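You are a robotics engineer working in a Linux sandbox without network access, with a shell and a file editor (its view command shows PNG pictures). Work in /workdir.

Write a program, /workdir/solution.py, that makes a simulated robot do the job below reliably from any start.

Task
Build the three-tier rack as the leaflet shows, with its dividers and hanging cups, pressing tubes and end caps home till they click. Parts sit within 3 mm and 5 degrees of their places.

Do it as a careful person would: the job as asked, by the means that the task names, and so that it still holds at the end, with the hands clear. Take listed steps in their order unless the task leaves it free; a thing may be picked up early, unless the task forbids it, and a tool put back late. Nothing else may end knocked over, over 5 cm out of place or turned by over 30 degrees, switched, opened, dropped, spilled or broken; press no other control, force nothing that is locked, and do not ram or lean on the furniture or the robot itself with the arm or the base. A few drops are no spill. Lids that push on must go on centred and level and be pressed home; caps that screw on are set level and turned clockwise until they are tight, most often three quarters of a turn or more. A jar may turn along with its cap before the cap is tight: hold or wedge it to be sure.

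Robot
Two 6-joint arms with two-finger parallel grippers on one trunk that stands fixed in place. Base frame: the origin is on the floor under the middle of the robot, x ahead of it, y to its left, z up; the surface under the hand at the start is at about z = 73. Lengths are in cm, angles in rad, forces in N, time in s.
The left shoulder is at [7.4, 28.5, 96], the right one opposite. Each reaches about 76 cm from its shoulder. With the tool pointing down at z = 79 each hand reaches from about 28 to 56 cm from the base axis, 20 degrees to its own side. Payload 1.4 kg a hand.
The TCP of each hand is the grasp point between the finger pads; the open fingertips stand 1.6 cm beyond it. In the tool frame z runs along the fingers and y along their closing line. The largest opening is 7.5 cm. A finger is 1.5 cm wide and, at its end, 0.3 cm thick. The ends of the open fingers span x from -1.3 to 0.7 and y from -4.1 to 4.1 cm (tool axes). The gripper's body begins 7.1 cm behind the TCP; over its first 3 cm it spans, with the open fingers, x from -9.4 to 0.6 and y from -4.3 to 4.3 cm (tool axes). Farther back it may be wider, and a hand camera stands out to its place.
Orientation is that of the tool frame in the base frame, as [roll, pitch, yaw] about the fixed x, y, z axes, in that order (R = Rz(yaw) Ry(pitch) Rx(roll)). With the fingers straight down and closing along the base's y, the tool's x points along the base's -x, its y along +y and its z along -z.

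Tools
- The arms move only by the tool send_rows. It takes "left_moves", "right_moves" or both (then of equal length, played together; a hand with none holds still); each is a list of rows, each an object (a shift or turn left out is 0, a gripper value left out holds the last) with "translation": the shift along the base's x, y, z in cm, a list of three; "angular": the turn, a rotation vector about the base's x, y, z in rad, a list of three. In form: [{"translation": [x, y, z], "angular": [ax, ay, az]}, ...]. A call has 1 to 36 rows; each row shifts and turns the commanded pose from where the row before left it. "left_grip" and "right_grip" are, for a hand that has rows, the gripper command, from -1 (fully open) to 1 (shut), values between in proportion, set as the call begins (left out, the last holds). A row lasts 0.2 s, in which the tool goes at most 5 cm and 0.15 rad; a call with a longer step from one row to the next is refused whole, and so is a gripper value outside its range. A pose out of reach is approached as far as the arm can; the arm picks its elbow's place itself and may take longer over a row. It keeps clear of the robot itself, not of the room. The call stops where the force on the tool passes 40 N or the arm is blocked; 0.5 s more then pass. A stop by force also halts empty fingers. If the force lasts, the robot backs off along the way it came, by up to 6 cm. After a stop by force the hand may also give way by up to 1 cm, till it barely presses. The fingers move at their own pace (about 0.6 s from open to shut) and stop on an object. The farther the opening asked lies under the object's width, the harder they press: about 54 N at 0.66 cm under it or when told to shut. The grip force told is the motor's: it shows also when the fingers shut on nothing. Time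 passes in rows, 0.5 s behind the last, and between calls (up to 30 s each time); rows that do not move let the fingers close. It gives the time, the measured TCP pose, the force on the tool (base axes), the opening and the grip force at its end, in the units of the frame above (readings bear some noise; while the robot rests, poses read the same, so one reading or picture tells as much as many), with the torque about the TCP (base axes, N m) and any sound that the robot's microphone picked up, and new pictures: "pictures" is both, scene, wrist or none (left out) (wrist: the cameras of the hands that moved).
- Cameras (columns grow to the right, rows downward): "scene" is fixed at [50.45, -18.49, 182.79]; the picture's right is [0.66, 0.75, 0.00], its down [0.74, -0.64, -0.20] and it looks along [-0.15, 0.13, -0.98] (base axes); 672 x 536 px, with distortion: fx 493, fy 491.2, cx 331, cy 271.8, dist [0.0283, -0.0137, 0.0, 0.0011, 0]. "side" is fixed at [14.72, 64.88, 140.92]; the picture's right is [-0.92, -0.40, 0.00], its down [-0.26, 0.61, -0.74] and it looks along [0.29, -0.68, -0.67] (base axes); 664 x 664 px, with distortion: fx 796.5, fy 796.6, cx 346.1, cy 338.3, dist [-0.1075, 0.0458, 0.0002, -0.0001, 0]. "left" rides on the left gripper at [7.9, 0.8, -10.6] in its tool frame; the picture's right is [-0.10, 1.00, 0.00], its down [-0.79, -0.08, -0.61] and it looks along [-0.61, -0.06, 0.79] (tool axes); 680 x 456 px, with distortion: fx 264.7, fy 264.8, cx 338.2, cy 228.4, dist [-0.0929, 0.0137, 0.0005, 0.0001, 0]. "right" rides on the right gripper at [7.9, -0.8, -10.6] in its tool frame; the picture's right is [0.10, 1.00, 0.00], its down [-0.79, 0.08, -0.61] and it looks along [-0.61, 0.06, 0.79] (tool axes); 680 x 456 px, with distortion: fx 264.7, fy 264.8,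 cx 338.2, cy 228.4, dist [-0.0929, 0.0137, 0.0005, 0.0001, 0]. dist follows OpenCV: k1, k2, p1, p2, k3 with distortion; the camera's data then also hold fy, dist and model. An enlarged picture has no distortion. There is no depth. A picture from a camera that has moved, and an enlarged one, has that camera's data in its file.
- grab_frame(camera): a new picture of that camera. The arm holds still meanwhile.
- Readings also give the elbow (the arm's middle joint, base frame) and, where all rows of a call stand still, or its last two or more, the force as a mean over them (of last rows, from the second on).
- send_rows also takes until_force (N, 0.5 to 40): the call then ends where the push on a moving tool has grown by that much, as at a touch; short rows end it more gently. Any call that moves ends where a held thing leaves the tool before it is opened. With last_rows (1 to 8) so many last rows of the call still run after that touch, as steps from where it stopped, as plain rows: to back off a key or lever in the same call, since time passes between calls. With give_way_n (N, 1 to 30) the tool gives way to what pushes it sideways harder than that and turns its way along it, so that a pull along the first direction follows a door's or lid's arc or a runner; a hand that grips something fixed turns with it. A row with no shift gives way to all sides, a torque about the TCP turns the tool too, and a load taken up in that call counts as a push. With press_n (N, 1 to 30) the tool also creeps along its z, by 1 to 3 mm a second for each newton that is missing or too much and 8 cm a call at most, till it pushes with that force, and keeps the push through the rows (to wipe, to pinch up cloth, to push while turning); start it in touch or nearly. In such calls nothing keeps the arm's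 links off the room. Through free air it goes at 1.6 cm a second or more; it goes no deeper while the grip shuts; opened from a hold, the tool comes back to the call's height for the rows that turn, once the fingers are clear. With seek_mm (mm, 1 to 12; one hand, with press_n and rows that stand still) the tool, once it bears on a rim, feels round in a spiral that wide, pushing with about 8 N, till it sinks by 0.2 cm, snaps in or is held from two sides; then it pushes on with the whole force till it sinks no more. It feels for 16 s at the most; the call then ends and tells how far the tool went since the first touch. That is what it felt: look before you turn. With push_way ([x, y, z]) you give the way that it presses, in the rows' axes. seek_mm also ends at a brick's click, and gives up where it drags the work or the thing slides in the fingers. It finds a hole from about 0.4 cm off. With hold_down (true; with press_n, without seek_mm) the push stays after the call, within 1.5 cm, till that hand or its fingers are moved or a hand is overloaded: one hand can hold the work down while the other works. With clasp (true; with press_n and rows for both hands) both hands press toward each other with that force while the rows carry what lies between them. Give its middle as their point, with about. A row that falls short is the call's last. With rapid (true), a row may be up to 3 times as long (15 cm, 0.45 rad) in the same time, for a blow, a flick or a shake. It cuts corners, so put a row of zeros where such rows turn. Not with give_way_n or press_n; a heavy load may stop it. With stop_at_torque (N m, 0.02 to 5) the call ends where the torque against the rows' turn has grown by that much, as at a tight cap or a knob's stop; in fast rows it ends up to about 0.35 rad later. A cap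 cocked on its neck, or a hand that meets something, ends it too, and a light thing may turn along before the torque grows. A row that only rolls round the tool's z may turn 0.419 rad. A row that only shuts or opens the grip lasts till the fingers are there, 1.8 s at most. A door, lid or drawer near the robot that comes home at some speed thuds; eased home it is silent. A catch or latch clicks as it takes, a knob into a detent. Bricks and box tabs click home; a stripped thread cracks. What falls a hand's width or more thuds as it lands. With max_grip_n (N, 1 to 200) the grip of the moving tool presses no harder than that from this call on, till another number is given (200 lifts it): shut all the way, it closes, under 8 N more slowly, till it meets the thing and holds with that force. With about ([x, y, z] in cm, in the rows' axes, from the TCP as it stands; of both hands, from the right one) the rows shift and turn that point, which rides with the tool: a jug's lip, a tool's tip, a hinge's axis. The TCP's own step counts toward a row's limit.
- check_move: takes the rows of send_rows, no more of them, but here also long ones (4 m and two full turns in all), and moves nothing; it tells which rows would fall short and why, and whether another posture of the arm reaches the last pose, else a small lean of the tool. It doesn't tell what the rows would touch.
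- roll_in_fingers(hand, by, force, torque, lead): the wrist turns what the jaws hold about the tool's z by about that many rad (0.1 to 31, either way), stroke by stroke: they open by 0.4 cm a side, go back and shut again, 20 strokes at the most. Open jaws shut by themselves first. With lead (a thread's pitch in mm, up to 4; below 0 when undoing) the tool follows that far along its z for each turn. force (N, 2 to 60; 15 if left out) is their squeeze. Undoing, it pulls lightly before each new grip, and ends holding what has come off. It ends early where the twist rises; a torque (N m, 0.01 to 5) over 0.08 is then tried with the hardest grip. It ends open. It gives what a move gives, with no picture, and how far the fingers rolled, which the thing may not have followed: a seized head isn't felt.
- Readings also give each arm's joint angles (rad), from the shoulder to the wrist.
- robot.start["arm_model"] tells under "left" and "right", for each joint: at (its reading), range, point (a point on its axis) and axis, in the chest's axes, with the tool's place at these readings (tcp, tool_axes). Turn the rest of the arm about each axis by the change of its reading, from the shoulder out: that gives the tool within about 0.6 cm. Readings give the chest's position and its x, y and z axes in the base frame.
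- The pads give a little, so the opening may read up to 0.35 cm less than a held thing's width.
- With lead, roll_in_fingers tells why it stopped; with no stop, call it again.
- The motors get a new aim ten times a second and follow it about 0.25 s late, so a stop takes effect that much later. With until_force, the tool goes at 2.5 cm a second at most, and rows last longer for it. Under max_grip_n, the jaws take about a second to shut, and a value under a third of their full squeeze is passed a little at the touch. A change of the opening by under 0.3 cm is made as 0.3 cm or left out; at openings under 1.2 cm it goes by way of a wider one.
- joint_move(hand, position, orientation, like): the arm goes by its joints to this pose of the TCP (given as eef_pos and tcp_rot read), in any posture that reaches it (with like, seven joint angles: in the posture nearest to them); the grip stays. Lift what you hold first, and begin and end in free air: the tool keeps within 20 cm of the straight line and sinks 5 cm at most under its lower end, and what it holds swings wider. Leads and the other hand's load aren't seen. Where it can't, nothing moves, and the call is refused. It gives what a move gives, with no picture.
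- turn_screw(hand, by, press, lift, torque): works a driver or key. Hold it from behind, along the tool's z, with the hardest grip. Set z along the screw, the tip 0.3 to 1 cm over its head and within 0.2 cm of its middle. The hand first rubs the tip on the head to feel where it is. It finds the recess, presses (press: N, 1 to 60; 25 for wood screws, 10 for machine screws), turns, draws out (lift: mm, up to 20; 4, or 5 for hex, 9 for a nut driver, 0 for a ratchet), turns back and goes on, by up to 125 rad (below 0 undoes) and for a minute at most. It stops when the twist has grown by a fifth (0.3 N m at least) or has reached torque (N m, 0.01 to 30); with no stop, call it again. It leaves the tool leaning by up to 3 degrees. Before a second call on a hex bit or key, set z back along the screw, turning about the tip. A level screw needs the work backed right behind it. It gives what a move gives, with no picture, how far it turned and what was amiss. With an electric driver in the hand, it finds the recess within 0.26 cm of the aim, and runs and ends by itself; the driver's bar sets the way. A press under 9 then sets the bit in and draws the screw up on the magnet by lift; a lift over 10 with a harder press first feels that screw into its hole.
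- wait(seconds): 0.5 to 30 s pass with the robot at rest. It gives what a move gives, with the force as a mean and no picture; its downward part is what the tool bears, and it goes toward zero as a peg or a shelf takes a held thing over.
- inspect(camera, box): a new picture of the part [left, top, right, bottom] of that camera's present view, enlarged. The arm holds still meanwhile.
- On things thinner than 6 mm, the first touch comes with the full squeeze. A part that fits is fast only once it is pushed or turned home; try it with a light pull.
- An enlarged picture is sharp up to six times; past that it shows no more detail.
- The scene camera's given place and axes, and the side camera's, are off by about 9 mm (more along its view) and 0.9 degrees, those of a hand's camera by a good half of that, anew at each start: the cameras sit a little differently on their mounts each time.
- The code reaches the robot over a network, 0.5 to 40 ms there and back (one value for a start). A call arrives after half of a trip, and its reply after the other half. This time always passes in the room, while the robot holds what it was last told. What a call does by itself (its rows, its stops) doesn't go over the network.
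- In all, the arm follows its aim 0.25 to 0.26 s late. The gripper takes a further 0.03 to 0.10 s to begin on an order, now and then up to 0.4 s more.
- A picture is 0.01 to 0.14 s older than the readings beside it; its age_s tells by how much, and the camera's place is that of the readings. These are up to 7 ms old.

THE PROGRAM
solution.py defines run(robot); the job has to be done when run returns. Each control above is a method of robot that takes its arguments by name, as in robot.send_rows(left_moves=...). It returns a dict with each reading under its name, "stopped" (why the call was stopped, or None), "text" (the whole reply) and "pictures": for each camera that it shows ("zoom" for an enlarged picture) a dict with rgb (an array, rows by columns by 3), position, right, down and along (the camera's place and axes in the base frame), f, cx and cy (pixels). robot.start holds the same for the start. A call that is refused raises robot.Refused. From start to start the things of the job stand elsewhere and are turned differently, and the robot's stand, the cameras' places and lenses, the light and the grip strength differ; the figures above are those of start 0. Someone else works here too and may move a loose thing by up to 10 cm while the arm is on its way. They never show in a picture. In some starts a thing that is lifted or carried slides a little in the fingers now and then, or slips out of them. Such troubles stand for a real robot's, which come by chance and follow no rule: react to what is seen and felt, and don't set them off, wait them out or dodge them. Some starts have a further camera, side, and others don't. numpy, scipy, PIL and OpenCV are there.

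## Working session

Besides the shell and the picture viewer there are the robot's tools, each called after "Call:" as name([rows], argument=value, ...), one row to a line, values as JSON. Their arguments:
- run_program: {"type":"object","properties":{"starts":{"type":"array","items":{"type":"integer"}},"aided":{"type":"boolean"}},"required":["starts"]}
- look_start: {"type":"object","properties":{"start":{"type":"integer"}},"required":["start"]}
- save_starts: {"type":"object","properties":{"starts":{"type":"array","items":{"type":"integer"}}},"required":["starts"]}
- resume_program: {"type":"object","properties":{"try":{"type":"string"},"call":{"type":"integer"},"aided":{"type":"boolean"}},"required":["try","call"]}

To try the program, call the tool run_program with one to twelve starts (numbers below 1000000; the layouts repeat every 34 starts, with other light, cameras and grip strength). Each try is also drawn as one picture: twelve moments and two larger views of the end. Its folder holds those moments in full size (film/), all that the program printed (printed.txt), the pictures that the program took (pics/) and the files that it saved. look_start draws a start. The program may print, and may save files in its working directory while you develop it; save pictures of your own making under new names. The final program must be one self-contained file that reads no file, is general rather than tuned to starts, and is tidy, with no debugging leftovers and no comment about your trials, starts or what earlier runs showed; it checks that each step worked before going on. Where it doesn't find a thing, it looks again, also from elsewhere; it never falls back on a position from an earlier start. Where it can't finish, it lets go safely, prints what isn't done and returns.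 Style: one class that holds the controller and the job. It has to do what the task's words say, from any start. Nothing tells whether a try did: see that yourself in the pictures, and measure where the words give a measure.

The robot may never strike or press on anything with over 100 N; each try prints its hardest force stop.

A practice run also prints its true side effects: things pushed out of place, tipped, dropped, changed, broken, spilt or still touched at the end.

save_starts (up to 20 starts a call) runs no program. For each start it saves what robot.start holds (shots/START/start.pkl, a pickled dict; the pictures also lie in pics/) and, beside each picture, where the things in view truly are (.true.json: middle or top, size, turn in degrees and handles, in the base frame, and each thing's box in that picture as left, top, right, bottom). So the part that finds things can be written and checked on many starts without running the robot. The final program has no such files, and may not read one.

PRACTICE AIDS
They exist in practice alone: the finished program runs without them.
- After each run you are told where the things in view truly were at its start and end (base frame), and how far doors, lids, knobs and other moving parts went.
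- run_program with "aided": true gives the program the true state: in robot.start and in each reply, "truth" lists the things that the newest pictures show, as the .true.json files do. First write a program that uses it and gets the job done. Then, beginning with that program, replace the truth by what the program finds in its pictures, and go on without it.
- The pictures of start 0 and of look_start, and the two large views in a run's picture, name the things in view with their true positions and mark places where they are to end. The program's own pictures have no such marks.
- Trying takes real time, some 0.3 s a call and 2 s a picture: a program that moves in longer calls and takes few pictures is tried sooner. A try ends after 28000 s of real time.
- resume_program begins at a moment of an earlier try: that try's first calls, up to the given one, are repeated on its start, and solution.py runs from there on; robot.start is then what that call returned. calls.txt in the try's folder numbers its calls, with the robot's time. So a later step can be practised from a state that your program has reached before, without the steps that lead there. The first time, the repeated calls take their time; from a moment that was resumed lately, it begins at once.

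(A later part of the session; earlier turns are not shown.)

```bash
cd /workdir && cat dev/src/g_job.py
```

```text
    # ------------------------------------------------------------ choosing grasps and views

    def effort(self, arm, tools, openings, obstacles):
        """How awkward each tool pose is to come to and to leave; infinite where it can't be done."""
        poses = np.stack([tools, tools @ pose((0, 0, -BACK)), shifted(tools, BACK * UP)])
        q = inverse(arm, poses.reshape(-1, 4, 4)).reshape(3, -1, 6)
        worst = strain(arm, q).max(0)
        cost = np.where((worst < 1 + 0.15 * self.variety) & (abs(q - q[0]).max((0, 2)) < 1), 2 * worst, np.inf)
        points, opening = hand_skin(arm.side)
        for angles in q[:2]:
            good = np.flatnonzero(cost < np.inf)
            for i in np.array_split(good, len(good) // 200 + 1) if len(good) else ():
                hand = points + opening * openings[i, None, None]
                room = self.room(arm, angles[i], hand, obstacles, 0.07 - 0.03 * self.variety)
                cost[i] += np.where(room > 0, 1.5 * np.exp(-room.clip(0) / 0.5), np.inf)
        return cost

    def options(self, arm, part, poses, holds, extra=()):
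        """For each pose of a part and each grasp, the least effort of an arm and the tool pose for it."""
        tools = np.array(poses)[:, None] @ part.turns[:, None, None] @ holds.tools
        openings = np.broadcast_to(holds.openings, tools.shape[:3]).ravel()
        obstacles = self.obstacles(arm, part, other=False) + list(extra)
        cost = self.effort(arm, tools.reshape(-1, 4, 4), openings, obstacles).reshape(tools.shape[:3])
        best = cost.argmin(0), *np.indices(cost.shape[1:])
        return cost[best], tools[best]

    def holds(self, arm, part):
        """The grasps that an arm has or can get on a part, with their effort and their present tool poses."""
        if part.parent is arm:
            return Record(tools=inv(part.local)[None], widths=[arm.width], openings=[arm.opening], costs=np.zeros(1),
                          starts=[self.where(arm)])
        (cost,), (starts,) = self.options(arm, part, [self.where(part)], part.grasps)
        cost += part.grasps.costs + self.variety * self.rng.random(len(cost))
        fields = dict(vars(part.grasps), costs=cost, starts=starts)
        return Record(**{name: values[cost < np.inf] for name, values in fields.items()})

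    def moves(self, part, goals):
        """For each goal, the best way of taking a part there with one grasp."""
        best = [Record(cost=np.inf)] * len(goals)
        for arm in [part.parent] if part.parent.bias is not None else self.arms:
            holds = self.holds(arm, part)
            if len(holds.costs) == 0:
                continue
            costs, tools = self.options(arm, part, goals, holds)
            for k, cost in enumerate(costs + holds.costs):
                i = cost.argmin()
                if cost[i] < best[k].cost:
                    best[k] = Record(cost=cost[i], arm=arm, part=part, tool=holds.tools[i], width=holds.widths[i],
                                     opening=holds.openings[i], start=inv(self.where(part)) @ holds.starts[i],
                                     goal=tools[k, i] @ inv(holds.tools[i]))
        return best

    def taking(self, part, extra):
        """The least effort of taking a part where it is, with some more obstacles."""
        return min((self.options(arm, part, [self.where(part)], part.grasps, extra)[0] + part.grasps.costs).min()
                   for arm in self.arms)

    def onward(self, part, spots, goal, extra=()):
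        """The effort of taking a part from each spot to the goal; high if that needs a further stop."""
        best = np.full(len(spots), np.inf)
        for arm in self.arms:
            taking = self.options(arm, part, spots, part.grasps, extra)[0] + part.grasps.costs
            placing = self.options(arm, part, [goal], part.grasps, extra)[0]
            best = np.minimum(best, (taking + np.minimum(placing, 10)).min(1))
        return best

    def stopover(self, part, goal=None, extra=()):
        """A move to a free spot on the mat from which the part can go on to the goal."""
        count = 4000 // len(part.turns)
        places = self.rng.uniform(-1, 1, (2000, 3)) * (*MAT, np.pi)
        spots = np.array([pose((x, y, 0), yaw * UP) for x, y, yaw in places]) @ part.rest
        spots = spots[(abs(carried(spots, part.shape.box)[..., :2]) < np.subtract(MAT, 1)).all((1, 2))]
        spots = self.where(self.table) @ spots
        others = [(self.where(p), p.shape) for p in self.parts if p is not part] + list(extra)
        room = clearance(carried(spots, part.skin[::3]), others, 4).min(1)
        keep = np.flatnonzero(room > np.clip(room.max() - 1, 1, 2.6))[:count // 5]
        moves = self.moves(part, spots[keep]) if len(keep) else []
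        costs = np.array([move.cost for move in moves]) + (4 - room[keep]) / 2
        best = [i for i in np.argsort(costs)[:count // 20 + 20] if costs[i] < np.inf]
        costs = costs[best]
        if best and goal is not None:
            costs += self.onward(part, spots[keep[best]], goal, extra)
        if not (costs < np.inf).any():
            if self.variety > 0.8 and part.parent is self.table:
                self.lose(part)
            raise RuntimeError(f"no grasp takes the {part.name} to its place")
        return moves[best[costs.argmin()]]

    def watch(self, arm, points, busy=()):
        """Takes a hand's camera to where it sees the points, clear of the busy shapes."""
        middle, count = points.mean(0), 1500
        bearing = np.arctan2(*(middle - arm.points[0])[1::-1])
        tools = np.array([downward(yaw, tilt) @ pose(turn=(lean, 0, 0)) for yaw, tilt, lean in
                          self.rng.uniform((bearing - 1.5, -0.3, -0.3), (bearing + 1.5, 1.5, 0.3), (count, 3))])
        sight = self.rng.triangular(20, 20, 48, (count, 1)) * (tools[:, :3, :3] @ unit(np.array([-0.35, 0, 1])))
        tools[:, :3, 3] = middle - sight - tools[:, :3, :3] @ arm.mount[:3, 3]
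        tools = np.r_[[self.where(arm)], tools]
        q, obstacles = inverse(arm, tools), self.obstacles(arm) + list(busy)
        good = np.flatnonzero(strain(arm, q) < 0.7)[:600]
        good = good[self.room(arm, q[good], self.bulk(arm), obstacles) > 2.9][:100]
        things = self.obstacles(self.other(arm), other=False) + self.robot_shapes(self.other(arm))
        across = unit(np.cross(middle - self.where(self.other(arm).eye)[:3, 3], UP))
        scores = []
        for i in good:
            back = inv(tools[i] @ arm.eye.local)
            X = apply(back, points)
            seen = (abs(project(arm.eye.view, X) / arm.eye.view.size - 0.5) < 0.45).all(1) & (X[:, 2] > 5)
            own = tools[i], hand_shape(OPEN, arm.side)
            seen &= ~hidden(X, [(back @ T, body.solids[:8]) for T, body in [own]]
                            + [(back @ T, body.solids) for T, body in things])
            scores.append(seen.mean() + 0.4 * abs(across @ unit(middle - inv(back)[:3, 3]))
                          - norm(X.mean(0)) / 100 + (0.1 - self.variety) * (i == 0))
        return any(i == 0 or self.drive(arm, q[i]) for i in good[np.argsort(scores)[::-1][:3]])

    # ------------------------------------------------------------ handling

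    def pick(self, move):
        """Takes the part of a move, unless it is held already."""
        arm, part = move.arm, move.part
        if arm.load is part:
            return
        arm.opening = move.opening
        self.grip(arm, arm.opening)
        self.travel(arm, self.where(part) @ move.start @ pose((0, 0, -BACK)))
        shown = [p for p in self.parts if p is part.parent] + [part]
        for back in (2.5, 0):
            self.loosen(part, (0.1, 0.1, 0.02, 0.003, 0.003, 0.01))
            seen = self.look(arm.eye, *shown)
            if not seen[-1] and back:
                self.lose(part if seen[0] else self.root(part))
                raise RuntimeError(f"the {part.name} is not where it was")
            T = self.where(part) @ move.start @ pose((0, 0, -back))
            if not back:
                self.trim(arm)
            miss = self.glide(arm, T)
        if norm(miss) > 0.7:
            raise RuntimeError(f"the fingers do not get to the {part.name}")
        self.settle(arm, T, np.eye(3), 0.25, 2)
        miss = (inv(self.where(arm)) @ T)[:3, 3] * (1, 0, 1)
        self.grip(arm, 0)
        if not max(move.width - 0.4, 0.08) < arm.width < move.width + 0.3:
            raise RuntimeError(f"the fingers missed the {part.name}")
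        self.put(part, arm, shifted(inv(move.tool), miss), GRIPPED)
        arm.load, arm.hold = part, arm.width
        self.withdraw(arm)
        self.look(arm.eye, part)

    def release(self, arm, base):
        part, arm.load = arm.load, None
        self.attach(part, base)
        self.loosen(part, (0.1, 0.1, 0.1, 0.02, 0.02, 0.02))
        self.withdraw(arm)

    def shift(self, move):
        """Takes a part to another spot on the mat."""
        self.pick(move)
        arm, part = move.arm, move.part
        self.travel(arm, shifted(move.goal @ inv(part.local), 3 * UP))
        self.look(arm.eye, part)
        self.glide(arm, shifted(move.goal @ inv(part.local), UP))
        self.trim(arm)
        self.glide(arm, shifted(move.goal @ inv(part.local), -0.15 * UP), pace=0.3)
        self.release(arm, self.table)
        self.put(part, self.table, inv(self.where(self.table)) @ move.goal, 2 * np.array(RESTING))
        if not self.look(arm.eye, part)[0]:
            self.lose(part)
            raise RuntimeError(f"the {part.name} is not where it was put")

    def fetch(self, name, goal):
        """The best move of such a part to the goal, after turning it on the mat if need be."""
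        parts = [arm.load for arm in self.arms if arm.load] or self.named(name)
        parts.sort(key=lambda part: norm(self.where(part)[:2, 3] - goal[:2, 3]))
        for _ in range(3 * bool(parts)):
            for part in parts:
                move, = self.moves(part, [goal])
                if move.cost < np.inf:
                    return move
            self.shift(self.stopover(parts[0], goal))
        raise RuntimeError(f"no grasp takes the {name} to its place" if parts else f"no {name} is to be found")

    def seated(self, arm, base, seat, way=np.eye(4)):
        """The tool pose at which the load is in its seat, or at a pose on its way there."""
        return self.where(base) @ seat @ way @ inv(arm.load.local)

    def approach(self, arm, base, seat):
        """Brings the load over its seat, and the other hand's camera to where it sees both."""
        part, other = arm.load, self.other(arm)
        self.travel(arm, shifted(self.seated(arm, base, seat, part.way[0]), 1.8 * UP))
        lowest = part.skin[part.skin[:, 2] < part.skin[:, 2].min() + 2.5]
        points = apply(self.where(base) @ seat @ part.way[0], lowest[self.rng.permutation(len(lowest))[:40]])
        tools = self.seated(arm, base, seat) @ raised(0, -BACK)
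        self.grip(other, OPEN)
        self.watch(other, points, [body for q in inverse(arm, tools) for body in self.robot_shapes(arm, q)])

    def line_up(self, arm, base, seat):
        """Looks at the load and its seat from two sides, and moves till the one is over the other."""
        part = arm.load
        mates = [p for p in self.parts if p is base or p.parent is base and p.name.endswith("tube")]
        self.loosen(self.base, (0.1, 0.1, 0, 0, 0, 0.01))
        for _ in range(4):
            seen = np.any([self.look(each.eye, *mates, part) for each in (arm, self.other(arm))], 0)
            if not seen[:-1].any():
                self.lose(self.base)
                raise RuntimeError("the rack is not where it was")
            if not seen[-1]:
                raise RuntimeError(f"the {part.name} does not show in the fingers")
            T = self.seated(arm, base, seat, part.way[0])
            if norm(gap(T, self.where(arm))[0] * (1, 1, 0.5)) < 0.25:
                return
            if self.glide(arm, T, pace=0.6)[2] > 0.9:
                raise RuntimeError(f"something is in the {part.name}'s way")
            self.trim(arm)

    def lead_in(self, arm, base, seat, aside):
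        """Leads the load into its seat, aiming a little aside; tells whether it got past the rim."""
        part = arm.load
        axes = (self.where(base) @ seat)[:3, :part.tight]
        way = [shifted(self.seated(arm, base, seat, step), axes @ aside[:part.tight]) for step in part.way]
        self.settle(arm, way[0], axes)
        for T in way[1:]:
            if self.glide(arm, T, pace=0.3)[2] > 0.7 and T is not way[-1]:
                return False
        for _ in range(5 * (part.name == "cup")):
            for each in self.arms:
                self.look(each.eye, base, part)
            if self.settle(arm, self.seated(arm, base, seat, part.way[-1]), axes, 0.07):
                break
        return True

    def press(self, arm, base, seat):
        """Pushes the load down, ever harder till it clicks; tells whether it is deep in its seat."""
        part, point, home = arm.load, (self.where(base) @ seat)[:3, 3], self.seated(arm, base, seat)
        down = unit(0.08 * unit((self.where(base)[:3, 3] - point) * (1, 1, 0)) * (part.force > 0) - UP)
        height = max(gap(home, self.where(arm))[0][2], 0)
        if height < 0.45 and part.name == "cup":
            return True
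        arm.sag = np.zeros(6)
        for force in np.arange(3, part.force + 4, 2.5):
            self.push(arm, shifted(home, height * UP), point, force * down)
            height = max(gap(home, self.where(arm))[0][2], 0)
            if self.clicked or height > 0.8 and force > 5:
                break
        self.push(arm, shifted(home, height * UP), point, 2 * self.clicked * down)
        return height < 0.5

    def regrip(self, arm, base, seat):
        """Takes the load higher up while it stands in its seat, lest the fingers bear on the rim."""
        self.grip(arm, arm.opening)
        self.glide(arm, shifted(self.seated(arm, base, seat), 0.55 * UP))
        self.grip(arm, 0)
        self.put(arm.load, arm, inv(self.where(arm)) @ self.where(base) @ seat @ pose(0.15 * UP), GRIPPED)

    def go_home(self, arm, base, seat, aside):
        """One go at setting the load into its seat; tells whether it is home."""
        self.clicked = False
        try:
            deep = self.lead_in(arm, base, seat, aside) and self.press(arm, base, seat)
            if deep and arm.load.force and not self.clicked:
                self.note("REGRIP", arm.load.name)
                self.regrip(arm, base, seat)
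                self.press(arm, base, seat)
        except RuntimeError:
            if not (arm.load.force and self.clicked):
                raise
        return self.clicked if arm.load.force else deep

    def insert(self, arm, base, seat):
        """Sets the load into its seat and lets go; each further go aims farther round it, and against the drift."""
        part, turn, drift = arm.load, self.rng.uniform(0, 2 * np.pi), np.zeros(2)
        self.approach(arm, base, seat)
        for go in range(5):
            self.line_up(arm, base, seat)
            aside = 0.1 * go ** 0.5 * np.array([np.cos(turn + 2.4 * go), np.sin(turn + 2.4 * go)])
            if self.go_home(arm, base, seat, aside - drift):
                part.done = part.force > 0
                self.release(arm, base)
                if part.done and not self.clicked:
                    part.done = False
                    raise RuntimeError(f"the {part.name} has come loose")
                return
            if not part.force:
                drift += 0.7 * np.clip((inv(self.where(base) @ seat) @ self.where(part))[:2, 3] - aside, -0.3, 0.3)
            self.note("AGAIN", part.name, drift)
            self.glide(arm, shifted(self.seated(arm, base, seat, part.way[0]), 0.8 * UP), pace=0.6)
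            self.loosen(part, np.multiply(SLIPPED, 0.3))
        raise RuntimeError(f"the {part.name} does not go in")

    def shows_seated(self, eye, part):
        """Whether a picture shows a part where it is thought to be, and no better askew."""
        view = self.portrait(eye, [part.parent, part])
        if view is None or not self.refine(view, part.parent):
            return False
        fit, wide = self.fit(view, part), self.fit(view, part, part, ASKEW)
        if fit is None or fit.quality < 0.6 or wide and better(wide, fit) > 0.15:
            return False
        self.update(fit.H, fit.info, fit.pull, fit.floor)
        return True

    def check(self, part, seat, eyes):
        """Makes sure by sight that a part sits in its seat; a cup may also be off along its wall."""
        part.done = False
        self.put(part, part.parent, seat, (0.04, 0.04, 0.04, 0.01, 0.01, 0.005))
        self.cov[part.slot.start, part.slot.start] += 0.06 * (part.name == "cup")
        for arm in [None] + self.arms:
            if arm:
                self.watch(arm, apply(self.where(part), part.skin[::5]))
                eyes = [arm.eye, self.other(arm).eye]
            if any([self.shows_seated(eye, part) for eye in eyes]):
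                off = (inv(seat) @ part.local)[0, 3]
                self.note("seated", part.name, eyes[0].name, self.where(part.parent)[1, 0] * np.array([seat[0, 3], off * seat[0, 0]]), gap(seat, part.local)[0][1:])
                if abs(off) > 0.17 + self.variety / 15:
                    part.lead -= 0.6 * off
                    raise RuntimeError(f"the {part.name} sits {abs(off):.1f} cm beside its place")
                part.done = True
                return
        self.loosen(part, ASKEW)
        if not any([self.look(each.eye, part.parent, part)[1] for each in self.arms]):
            self.lose(part)
        raise RuntimeError(f"the {part.name} does not sit in its place")

    def install(self, name, base, seat):
        """Brings a part of that name into a seat of the base, unless one has clicked in there."""
        part = self.occupant(base, seat)
        if part and part.done:
            return part
        move = self.fetch(name, self.where(base) @ seat)
        arm, part, seat = move.arm, move.part, inv(self.where(base)) @ move.goal
        self.pick(move)
        self.insert(arm, base, seat @ pose((part.lead, 0, 0)))
        if not part.done:
            self.check(part, seat, [arm.eye, self.other(arm).eye])
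        self.put(part, base, seat, SEATED)
        return part

    def recover(self):
        """Gets the hands clear, and looks for what is missing."""
        for arm in self.arms:
            if arm.load and arm.width < arm.hold / 2:
                self.lose(arm.load)
                arm.load = None
            if self.room(arm, (arm.q + arm.bias)[None], self.bulk(arm), self.obstacles(arm))[0] < 1.2:
                with suppress(RuntimeError):
                    self.withdraw(arm)
        self.search_everywhere()
        if self.base in self.missing and self.base.done:
            raise RuntimeError("the rack is not to be found")

    def attempt(self, step, *args):
        """Runs a step; after trouble it recovers and tries again, with more and more variety."""
        for count in range(ATTEMPTS):
            self.variety = 2 * count / ATTEMPTS
            try:
                if count:
                    self.recover()
                return step(*args)
            except RuntimeError as error:
                self.note("TROUBLE", error)
                if count == ATTEMPTS - 1:
                    raise error

    # ------------------------------------------------------------ the job

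    def named(self, name):
        return [part for part in self.parts if part.name == name and not part.done]

    def choose_site(self):
        """Where on the mat's near side the rack stands free and both arms reach its top."""
        mat = self.where(self.table)
        sites = np.array([pose((max(mat[0, 3] - MAT[0] + 7.5, 34), y, mat[2, 3]), np.pi / 2 * UP)
                          for y in mat[1, 3] + np.arange(-30, 30)])
        others = [(self.where(part), part.shape) for part in self.parts if part.name not in ("cream tray", "cup")]
        room = clearance(carried(sites, self.base.skin[::3]), others, 5).min(1)
        return sites[(abs(sites[:, 1, 3] + 1) + 2 * np.exp(3 - room)).argmin()]

    def lay_base(self):
        """Sets the base on its site, after clearing away loose parts that the rack would hem in."""
        site = self.choose_site()
        rack = [fence(site, (-11, -6.4, 0), (11, 6.4, 3 * TRAY_HEIGHT + 18.5))]
        top = site @ pose((0, 0, 2 * TRAY_HEIGHT + 17.5))
        goals = {"cup": top @ HOOKS[0], "cap": top @ pose((*SOCKETS[-1], TRAY_HEIGHT))}
        for arm in self.arms:
            if arm.load:
                self.shift(self.stopover(arm.load, extra=rack * (arm.load is not self.base)))
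        for part in self.named("cup") + [cap for cap in self.named("cap") if cap.parent is self.table]:
            free, hemmed = (self.taking(part, extra) for extra in ([], rack))
            if clearance(apply(self.where(part), part.skin), rack).min() < 1.7 or hemmed > free + 0.3:
                self.shift(self.stopover(part, goals[part.name], rack))
        self.shift(self.fetch("cream tray", site))
        self.base.done = True

    def merge_top(self, tray):
        """Makes one shape of the top tray, its caps and the tubes under it, which fits more surely."""
        posts = [part for part in self.parts if part.name in ("cap", "blue tube")]
        pieces = [(self.relative(part, tray)[0][:3, 3], part.shape) for part in [tray] + posts]
        tray.shape = shape([body.edges + np.r_[place, np.zeros(7), place] for place, body in pieces],
                           *(s.points + place for place, body in pieces for s in body.solids))
        self.parts = [part for part in self.parts if part not in posts]

    def check_cups(self, tray, seats):
        """Checks both cups from above with the hands clear; one that was found off its place is hung anew."""
        cups = [self.install("cup", tray, seat) for seat in seats]
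        for arm in self.arms:
            self.park(arm)
        for cup, seat in zip(cups, seats):
            self.check(cup, seat, [self.scene])

    def build(self):
        """The leaflet's steps in their order."""
        self.attempt(self.survey)
        self.attempt(self.lay_base)
        base = self.base
        for ribs, post, length, tray in (((-2.7, 2.7), "white tube", 10, "green tray"),
                                         ([0], "blue tube", 7.5, "pink tray"), ([0], "cap", 0, None)):
            for x in ribs:
                self.attempt(self.install, "divider", base, pose((x, 0, TRAY_FLOOR)))
            reach = self.arms[post != "white tube"].points[0]
            for x, y in sorted(SOCKETS, key=lambda s: -norm(apply(self.where(base), (*s, 0)) - reach)):
                self.attempt(self.install, post, base, pose((x, y, TRAY_HEIGHT)))
            if tray:
                base = self.attempt(self.install, tray, base, pose((0, 0, TRAY_HEIGHT + length)))
        self.merge_top(base)
        seats = pose(turn=np.pi * UP * (self.where(base)[0, 1] > 0)) @ HOOKS
        for seat in seats:
            self.attempt(self.install, "cup", base, seat)
        self.attempt(self.check_cups, base, seats)

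    def finish(self):
        """Lays down what a hand still holds, and takes both hands aside."""
        for arm in self.arms:
            with suppress(RuntimeError, self.robot.Refused):
                if arm.load:
                    self.shift(self.stopover(arm.load))
                self.park(arm)

    def run(self):
        try:
            self.build()
        except (RuntimeError, self.robot.Refused) as error:
            undone = ", ".join(part.name for part in self.nodes if not getattr(part, "done", True)
                               and not part.name.endswith("holder"))
            print(f"Stopped, as {error}. Not in place: {undone}.")
        self.finish()


def run(robot):
    RackBuilder(robot).run()
```

```bash
cd /workdir && cat dev/src/e_core.py
```

```text
# ---------------------------------------------------------------- the controller and the job

REACH = np.array([45, 45, 35, 25, 20, 14])
STIFFNESS = np.array([8000, 8000, 8000, 1000, 1000, 1000])
STILL = {"translation": [0, 0, 0]}
OPEN, BACK, LIFT = 7.5, 6.0, 4.0
ATTEMPTS = 7
RESTING = 0.2, 0.2, 0.01, 0.002, 0.002, 0.02
GUESSED = 0.4, 0.4, 0.02, 0.004, 0.004, 0.1
SHIFTED = 0.8, 0.8, 0.1, 0.005, 0.005, 0.1
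GRIPPED = 0.25, 0.03, 0.25, 0.008, 0.04, 0.008
SLIPPED = 0.5, 0.02, 0.5, 0.005, 0.1, 0.005
ASKEW = 0.5, 0.5, 0.5, 0.06, 0.06, 0.06
IN_HOLDER = 0.08, 0.08, 0.02, 0.005, 0.005, 0.005
SEATED = 0.02, 0.02, 0.02, 0.005, 0.005, 0.005


class RackBuilder:
    """Trouble in a step is raised as RuntimeError; the step is then tried anew."""

    def __init__(self, robot):
        self.robot, self.reading, self.clicked = robot, robot.start, False
        self.rng = np.random.default_rng(0)
        self.nodes, self.cov = [], np.zeros((0, 0))
        self.kit, self.parts = kit(), []
        self.missing = [self.node(np.eye(4), np.zeros(6), name=name, tint=tint, done=False, cargo=[], lead=0, **fields)
                        for name, (count, tint, fields) in self.kit.items() for _ in range(count)]
        self.base, = (part for part in self.missing if part.name == "cream tray")
        self.variety = 0
        self.trunk = np.eye(4), shape([], corners((-15, -44, 76), (15.1, 44, 90)), corners((-6, -4, 90), (4, 4, 170)))
        self.fences = [fence(np.eye(4), (15, -80, 0), (90, 80, 14))]
        self.table = self.node(pose(TABLE * UP), np.zeros(6), name="mat", shape=shape(
            [loft(block(*MAT, -0.3, 0)[1:], 1.0)], corners((-200, -200, -20), (200, 200, 0))))
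        self.arms = [self.new_arm(name) for name in ("left", "right")]
        scene = robot.start["pictures"]["scene"]
        self.scene = self.node(camera_pose(scene), (0.6, 0.6, 1.2, 0.012, 0.012, 0.012),
                               name="scene", view=lens(scene))

    def new_arm(self, name):
        arm = self.node(np.eye(4), np.zeros(6), **vars(arm_model(self.robot.start, name)))
        arm.q = arm.aim = self.joints(arm)
        arm.sag = np.zeros(6)
        arm.bias, arm.bias_slot = np.zeros(6), self.grow((0.015, 0.015, 0.015, 0.03, 0.05, 0.05))
        picture = self.robot.start["pictures"][name]
        arm.mount = inv(forward(arm, arm.q)) @ camera_pose(picture)
        arm.eye = self.node(arm.mount, (0.3, 0.3, 0.6, 0.006, 0.006, 0.006), arm, name=name, view=lens(picture))
        arm.width = arm.opening = self.reading[name + "_width"]
        arm.load = None
        arm.limbs = limb_shapes(arm)
        arm.skins = [skin(limb.points, 4) for limb in arm.limbs]
        return arm

    def other(self, arm):
        return self.arms[arm is self.arms[0]]

    # ------------------------------------------------------------ the estimate

    def grow(self, spread):
        """Adds six states to the filter."""
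        n = len(self.cov)
        self.cov = np.pad(self.cov, (0, 6))
        self.cov[n:, n:] = np.diag(np.square(spread))
        return slice(n, n + 6)

    def node(self, local, spread, parent=None, **fields):
        """An uncertain pose, local to a parent; its states are a twist in its own axes."""
        self.nodes.append(Record(local=local, parent=parent, slot=self.grow(spread), bias=None, **fields))
        return self.nodes[-1]

    def where(self, node):
        if node is None:
            return np.eye(4)
        base = self.where(node.parent) if node.bias is None else forward(node, node.q + node.bias)
        return base @ node.local

    def rates(self, node):
        """A node's twist in the base frame per unit of each state."""
        if node is None:
            return np.zeros((6, len(self.cov)))
        J = self.rates(node.parent)
        J[:, node.slot] = adjoint(self.where(node))
        if node.bias is not None:
            J[:, node.bias_slot] = joint_rates(node, node.q + node.bias)
        return J

    def relative(self, node, other):
        """A node's pose in another's axes, and its twist there per unit of each state."""
        T = self.where(node)
        return inv(self.where(other)) @ T, adjoint(inv(T)) @ (self.rates(node) - self.rates(other))

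    def update(self, H, info, pull, floor):
        """Takes in what is known of the twist H @ states, and trusts it no finer than floor."""
        gain = self.cov @ H.T @ inv(np.eye(6) + info @ (H @ self.cov @ H.T + floor))
        step = gain @ pull
        self.cov -= gain @ info @ H @ self.cov
        self.cov = (self.cov + self.cov.T) / 2
        for node in self.nodes:
            node.local = node.local @ pose(*step[node.slot].reshape(2, 3))
        for arm in self.arms:
            arm.bias = arm.bias + step[arm.bias_slot]

    def doubt(self, node, spread):
        """A covariance from spreads along the tool's axes, or the base's about the node's middle."""
        T, arm = self.where(node), node.parent or node
        axes = pose(apply(T, node.shape.centre)) if arm.bias is None else self.where(arm)
        A = adjoint(inv(T) @ axes) * spread
        return A @ A.T

    def loosen(self, node, spread, keep=1.0):
        self.cov[node.slot] *= keep
        self.cov[:, node.slot] *= keep
        self.cov[node.slot, node.slot] += self.doubt(node, spread)

    def attach(self, node, parent):
        """From now on the node rides with this parent."""
        node.local, H = self.relative(node, parent)
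        node.parent = parent
        F = np.eye(len(self.cov))
        F[node.slot] = H
        self.cov = F @ self.cov @ F.T

    def put(self, node, parent, local, spread):
        """Forgets the node's past and starts from a new pose."""
        node.parent, node.local = parent, local
        self.loosen(node, spread, keep=0)

    def follow(self, arm, q):
        """Takes new joint readings; the farther the arm has gone, the less its last small error holds."""
        way = norm(REACH * (q - arm.q))
        if way > 0.01:
            keep = 0.97 * np.exp(-way / 40)
            arm.q, arm.local = q, pose(*keep * twist(arm.local).reshape(2, 3))
            spread = np.sqrt(1 - keep ** 2) * np.repeat((0.15, 0.005), 3)
            self.loosen(arm, spread, keep)

    # ------------------------------------------------------------ looking

    def robot_shapes(self, arm, q=None):
        """The (pose, shape) pairs of an arm, with its hand last."""
        q = arm.q + arm.bias if q is None else q
        hand = forward(arm, q) @ arm.local, hand_shape(round(arm.width, 1), arm.side)
        return list(zip(links(arm.screws, q)[1:4], arm.limbs)) + [hand]

    def blockers(self, eye, but=None):
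        """What may hide things from a camera, as (pose in its axes, solids)."""
        things = [(self.where(part), part.shape.solids) for part in self.parts if part is not but]
        things.append((self.trunk[0], self.trunk[1].solids))
        for arm in self.arms:
            shapes = [(T, body.solids) for T, body in self.robot_shapes(arm)]
            things += [(shapes[-1][0], shapes[-1][1][:-2])] if arm.eye is eye else shapes
        back = inv(self.where(eye))
        return [(back @ T, solids) for T, solids in things]

    def picture(self, eye, points=None):
        """A new picture, enlarged to show the points; None if they are out of view."""
        if points is None:
            reply = self.robot.grab_frame(camera=eye.name)
        else:
            X, size = apply(inv(self.where(eye)), points), eye.view.size
            u = project(eye.view, X[X[:, 2] > 2]).clip(0, size)
            if len(u) == 0 or np.ptp(u, axis=0).min() < 2:
                return None
            least = max(1 / 6, 0.028 * eye.view.f[0] / X[:, 2].mean())
            half = size / 2 * min(max(*np.ptp(u, axis=0) / size, least), 1)
            middle = np.clip((u.min(0) + u.max(0)) / 2, half, size - half)
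            reply = self.robot.inspect(camera=eye.name, box=np.r_[middle - half, middle + half].astype(int).tolist())
        picture, = reply["pictures"].values()
        if eye.parent is not None:
            self.follow(eye.parent, inverse(eye.parent, camera_pose(picture) @ inv(eye.parent.mount)))
        return Record(eye=eye, shown=[], **vars(lens(picture)))

    def fit(self, view, part, loose=None, spread=0):
        """Fits a part to a picture, with more doubt about a loose node, without changing the estimate.

        A part's apparent size tells little about its distance.
        """
        prior, H = self.relative(part, view.eye)
        _, width, length = np.sort(np.ptp(part.shape.box, axis=0))
        ray = np.r_[part.shape.centre - inv(prior)[:3, 3], 0, 0, 0] * 0.06 / width
        floor = np.diag(np.repeat((0.012, 0.02 / length), 3) ** 2) + np.outer(ray, ray)
        cov = H @ self.cov @ H.T + floor
        if loose:
            cov += H[:, loose.slot] @ self.doubt(loose, spread) @ H[:, loose.slot].T
        others, sight = self.blockers(view.eye, part), unit(apply(prior, part.shape.centre))

        def blockers(T):
            farther = pose(sight * (sight @ gap(prior, T)[0]))
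            return [(T, part.shape.solids)] + [(farther @ other, solids) for other, solids in others]

        fit = fit_shape(view, prior, cov, part.shape.edges, self.where(part)[2, :3], blockers)
        return fit and Record(H=H, floor=floor, **vars(fit))

    def refine(self, view, part):
        """Updates the estimate if the part shows about where it should, and tells whether it did."""
        edge_on = part.name == "divider" and part.parent is view.eye.parent
        fit = None if edge_on else self.fit(view, part)
        if fit is None:
            return False
        if (fit.quality < 0.8 or fit.surprise > 4) and part.parent not in view.shown:
            doubt = (part, SLIPPED) if part.parent in self.arms else (self.root(part), SHIFTED)
            wide = self.fit(view, part, *doubt)
            if wide and wide.quality > 0.6 and better(wide, fit) > (0.08 if fit.surprise < 4 else -0.02):
                self.loosen(*doubt)
                fit = wide
        if fit.quality < 0.54 - 0.06 * self.variety or fit.surprise > 7:
            return False
        self.update(fit.H, fit.info, fit.pull, fit.floor)
        view.shown.append(part)
        return True

    def portrait(self, eye, parts, margin=1.5):
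        """One picture of the parts."""
        points = np.vstack([apply(self.where(part), part.shape.box) for part in parts])
        return self.picture(eye, (points[:, None] + corners([-margin] * 3, [margin] * 3)).reshape(-1, 3))

    def look(self, eye, *parts, margin=1.5):
        """Looks at the parts; tells of each whether it showed."""
        view = self.portrait(eye, parts, margin)
        return [view is not None and self.refine(view, part) for part in parts]

    def see_fingers(self, arm):
        """Finds how a hand's camera sits from the fingers' outline."""
        view = self.picture(arm.eye)
        prior, H = self.relative(arm, arm.eye)
        floor = np.diag(np.square((0.05, 0.025, 0.05, 0.01, 0.01, 0.01)))
        fit = fit_shape(view, prior, H @ self.cov @ H.T, finger_edges(arm.width), np.zeros(3), lambda T: [])
        if fit is None or fit.quality < 0.7:
            return False
        self.update(H, fit.info, fit.pull, floor)
        return True

    # ------------------------------------------------------------ planning

    def obstacles(self, arm, but=None, other=True):
        """What an arm has to keep off, as (pose, shape) pairs."""
        things = [(self.where(part), part.shape) for part in self.parts + [self.table]
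                  if part.parent is not arm and part is not but]
        things += [self.trunk] + [(self.where(self.table) @ T, body) for T, body in self.fences]
        return things + (self.robot_shapes(self.other(arm)) if other else [])

    def bulk(self, arm):
        """Points on the hand and on its load, in tool axes."""
        points, opening = hand_skin(arm.side)
        load = [apply(arm.load.local, arm.load.skin)] if arm.load else []
        return np.vstack([points + opening * arm.width] + load)

    def room(self, arm, q, hand, obstacles, margin=0.0):
        """The clearance of an arm at each of the true joint angles q.

        With margin, a point loses that share of its distance from the fingertips.
        """
        moved = links(arm.screws, q)
        upper = arm.skins[0][arm.skins[0][:, 2] > arm.points[1, 2] + 8]
        tools = moved[5] @ arm.home
        points = [carried(T, p) for T, p in zip(moved[1:4], [upper] + arm.skins[1:])]
        points = np.concatenate(points + [carried(tools, hand)], 1)
        room = clearance(points, obstacles)
        if margin:
            room -= margin * np.clip(norm(points - tools[:, None, :3, 3], axis=-1) - 2.5, 0, 15)
        rear = hand_skin(arm.side)[0]
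        own = clearance(carried(inv(moved[1]) @ tools, rear[rear[:, 2] < -9]), [(np.eye(4), arm.limbs[0])], 4.5)
        return np.minimum(room.min(1), own.min(1) - 1.5)

    def route(self, arm, goal):
        """Joint angles between which straight moves lead clear of everything to the goal, or None."""
        hand, obstacles = self.bulk(arm), self.obstacles(arm)
        ends = np.array([arm.q + arm.bias, goal])
        T = forward(arm, ends)
        near = [shifted(E, way * d) for E in T for d in (2, 5, 9, 14)
                for way in (UP, -E[:3, 2], UP - E[:3, 2], (-1, 0, 0.3) * np.ones(3))]
        spots = np.r_[ends, inverse(arm, np.array(near))]
        for count in (20, 80, 250, 500):
            mix = ends[0] + self.rng.uniform(-0.2, 1.2, (count, 1)).clip(0, 1) * (goal - ends[0])
            noise = self.rng.normal(size=mix.shape) * self.rng.uniform(0.05, min(0.1 + count / 400, 0.6), (count, 1))
            high = forward(arm, mix + noise)
            high[:, :3, 3] += self.rng.uniform((-8, 0, 0), (2, 0, 22), (count, 3))
            spots = np.r_[spots, inverse(arm, high)]
            room = self.room(arm, spots, hand, obstacles)
            keep = (np.arange(len(spots)) < 2) | ((strain(arm, spots) < 1) & (room > 1.2))
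            spots, room = spots[keep], room[keep]
            way = norm(REACH * (spots[:, None] - spots), axis=-1)
            cost = way * (1 + way * count / 5000) + 10 + 4 * (6 - room[:, None] - room)
            free = np.zeros(way.shape, bool)
            for _ in range(100 + count):
                before = dijkstra(cost, indices=1, return_predecessors=True)[1]
                path = [0]
                while path[-1] > 1 or len(path) == 1:
                    path.append(before[path[-1]])
                if path[-1] < 0:
                    break
                for a, b in zip(path, path[1:]):
                    if not free[a, b]:
                        t = np.linspace(0, 1, int(way[a, b] / 2.5) + 3)[1:-1]
                        need = np.minimum(room[a] + 0.1 * t * way[a, b], room[b] + 0.1 * (1 - t) * way[a, b])
                        q = spots[a] + t[:, None] * (spots[b] - spots[a])
                        free[a, b] = (self.room(arm, q, hand, obstacles) > np.minimum(need - 0.4, 2.3)).all()
                    if not free[a, b]:
                        cost[a, b] = cost[b, a] = np.inf
                        break
                else:
                    return spots[path[1:]]
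        return None

    # ------------------------------------------------------------ moving

    def joints(self, arm):
        return np.array(self.reading[arm.name + "_joint angles"])[JOINTS]

    def take_reading(self, reading):
        self.reading = reading
        for sound in re.findall("snap|click|pop", str(reading.get("heard"))):
            self.clicked = sound != "pop"
        for arm in self.arms:
            arm.width = reading[arm.name + "_width"]
            if abs(self.joints(arm) - arm.q).max() > 0.004:
                self.follow(arm, self.joints(arm))

    def rows(self, arm, aims):
        T = forward(arm, np.vstack([arm.aim, aims]))
        return [{"translation": shift.tolist(), "angular": turn.tolist()} for shift, turn in map(gap, T, T[1:])]

    def allowed(self, arm, aims):
        """Whether the robot itself would follow a run of joint angles."""
        rows = self.rows(arm, aims[::-1][::len(aims) // 36 + 1][::-1])
        with suppress(self.robot.Refused):
            return "short" not in self.robot.check_move(**{arm.name + "_moves": rows})["text"]
        return True

    def send(self, arm, aims, rest=0, **options):
        """Commands a run of joint angles as rows."""
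        rows = self.rows(arm, aims) + [STILL] * rest
        for k in range(0, len(rows), 36):
            self.take_reading(self.robot.send_rows(**{arm.name + "_moves": rows[k:k + 36]}, **options))
            self.follow(arm, self.joints(arm))
            if self.reading["stopped"] or "out of reach" in self.reading["text"]:
                self.halt(arm, self.reading["stopped"] or "out of reach")
        arm.aim = np.array(aims[-1])

    def halt(self, arm, reason):
        """After a move that fell short, aims the arm at where it is."""
        arm.aim, arm.sag = self.joints(arm), np.zeros(6)
        position, orientation, like = (list(self.reading[arm.name + key])
                                       for key in ("_eef_pos", "_tcp_rot", "_joint angles"))
        with suppress(self.robot.Refused):
            self.take_reading(self.robot.joint_move(hand=arm.name, position=position,
                                                    orientation=orientation, like=like))
        raise RuntimeError(f"the {arm.name} arm was stopped ({reason})")

    def legs(self, arm, path, speed=1.0):
        """Rows of joint angles through the path, easing in and out of each leg."""
        aims = []
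        for a, b in zip([arm.aim, *path], path):
            T = forward(arm, np.linspace(a, b, 21))
            steps = norm(list(map(gap, T, T[1:])), axis=-1).max(0) * 20
            count = int(max(steps / (4.5, 0.135)) * np.pi / 2 / speed) + 2
            aims.append(a + (1 - np.cos(np.linspace(0, np.pi, count + 1)[1:, None])) / 2 * (b - a))
        return np.vstack(aims)

    def aim_for(self, arm, T):
        """The joint readings at which the tool truly has pose T."""
        return inverse(arm, T @ inv(arm.local)) - arm.bias

    def drive(self, arm, q):
        """Goes round everything to the true joint angles q; tells whether there was a way."""
        for _ in range(3):
            path = self.route(arm, q)
            if path is None:
                return False
            aims = self.legs(arm, path - arm.bias)
            if self.allowed(arm, aims):
                break
        else:
            return False
        arm.sag = np.zeros(6)
        self.send(arm, aims, rest=1)
        if abs(arm.aim - arm.q).max() > 0.07:
            self.halt(arm, "it fell short")
        if arm.load:
            self.loosen(arm.load, np.multiply(SLIPPED, 0.2))
        return True

    def travel(self, arm, T):
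        """Goes to the tool pose T; an idle arm in the way makes room."""
        q, other = inverse(arm, T), self.other(arm)
        if other.load is None and self.room(arm, q[None], self.bulk(arm), self.robot_shapes(other))[0] < 2.9:
            self.park(other)
        if not (self.drive(arm, q) or other.load is None and self.park(other) and self.drive(arm, q)):
            raise RuntimeError(f"the {arm.name} arm finds no free way")

    def park(self, arm):
        """Takes an arm aside; tells whether it moved."""
        q = inverse(arm, shifted(downward(1.15 * arm.side, 0.35), (20, 60 * arm.side, 102)))
        return abs(q - arm.bias - arm.q).max() > 0.1 and self.drive(arm, q)

    def glide(self, arm, *poses, pace=1.0):
        """Goes straight through tool poses; tells how far the tool ends from the last."""
        path = [forward(arm, arm.aim - arm.sag + arm.bias) @ arm.local]
        for T in poses:
            start, (shift, turn) = path[-1], gap(path[-1], T)
            count = int(max(norm(shift), 15 * norm(turn)) / pace) + 1
            path += [shifted(pose(turn=turn * t) @ shifted(start, -start[:3, 3]), start[:3, 3] + shift * t)
                     for t in np.linspace(0, 1, count + 1)[1:]]
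        aims = self.aim_for(arm, np.array(path[1:]))
        if strain(arm, aims).max() > 1.4:
            raise RuntimeError(f"the {arm.name} arm does not reach that far")
        self.send(arm, aims + arm.sag, rest=1)
        return gap(poses[-1], self.where(arm))[0]

    def withdraw(self, arm):
        """Lifts a load clear, or opens the fingers a little and draws them back, as far as the arm can."""
        if not arm.load:
            self.grip(arm, max(arm.opening, arm.width))
        T, arm.sag = self.where(arm), np.zeros(6)
        way = LIFT * UP if arm.load else -BACK * T[:3, 2]
        poses = np.array([shifted(T, share * way) for share in np.linspace(1, 0, 9)])
        self.glide(arm, poses[np.maximum(strain(arm, self.aim_for(arm, poses)), 1.3).argmin()])

    def trim(self, arm):
        """From now on, aims beyond the goal by what the joints now fall short."""
        arm.sag = np.clip(arm.aim - arm.q, -0.03, 0.03)

    def settle(self, arm, T, axes, within=0.09, goes=6):
        """Corrects the aim till the tool, or its load, is close to where pose T has it along the given axes.

        Tells whether it was there already.
        """
        held = arm.load.local if arm.load else np.eye(4)
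        for go in range(goes):
            error = axes @ axes.T @ gap(T @ held, self.where(arm) @ held)[0]
            if norm(error) < within:
                return go == 0
            arm.sag = arm.sag + self.aim_for(arm, T) - self.aim_for(arm, shifted(T, 0.8 * error))
            self.glide(arm, T)
        return False

    def push(self, arm, T, point, force):
        """Strains the soft joints so that the tool, held at pose T, exerts a force at a point."""
        q = self.aim_for(arm, T)
        torque = joint_rates(arm, q + arm.bias).T @ np.r_[force, np.cross(point, force)]
        self.send(arm, self.legs(arm, [q + torque / STIFFNESS], 0.7), rest=1)

    def grip(self, arm, width):
        if width == 0 or abs(min(width, OPEN) - arm.width) > 0.15:
            self.send(arm, [arm.aim], **{arm.name + "_grip": 1 - min(width, OPEN) / 3.75})
```

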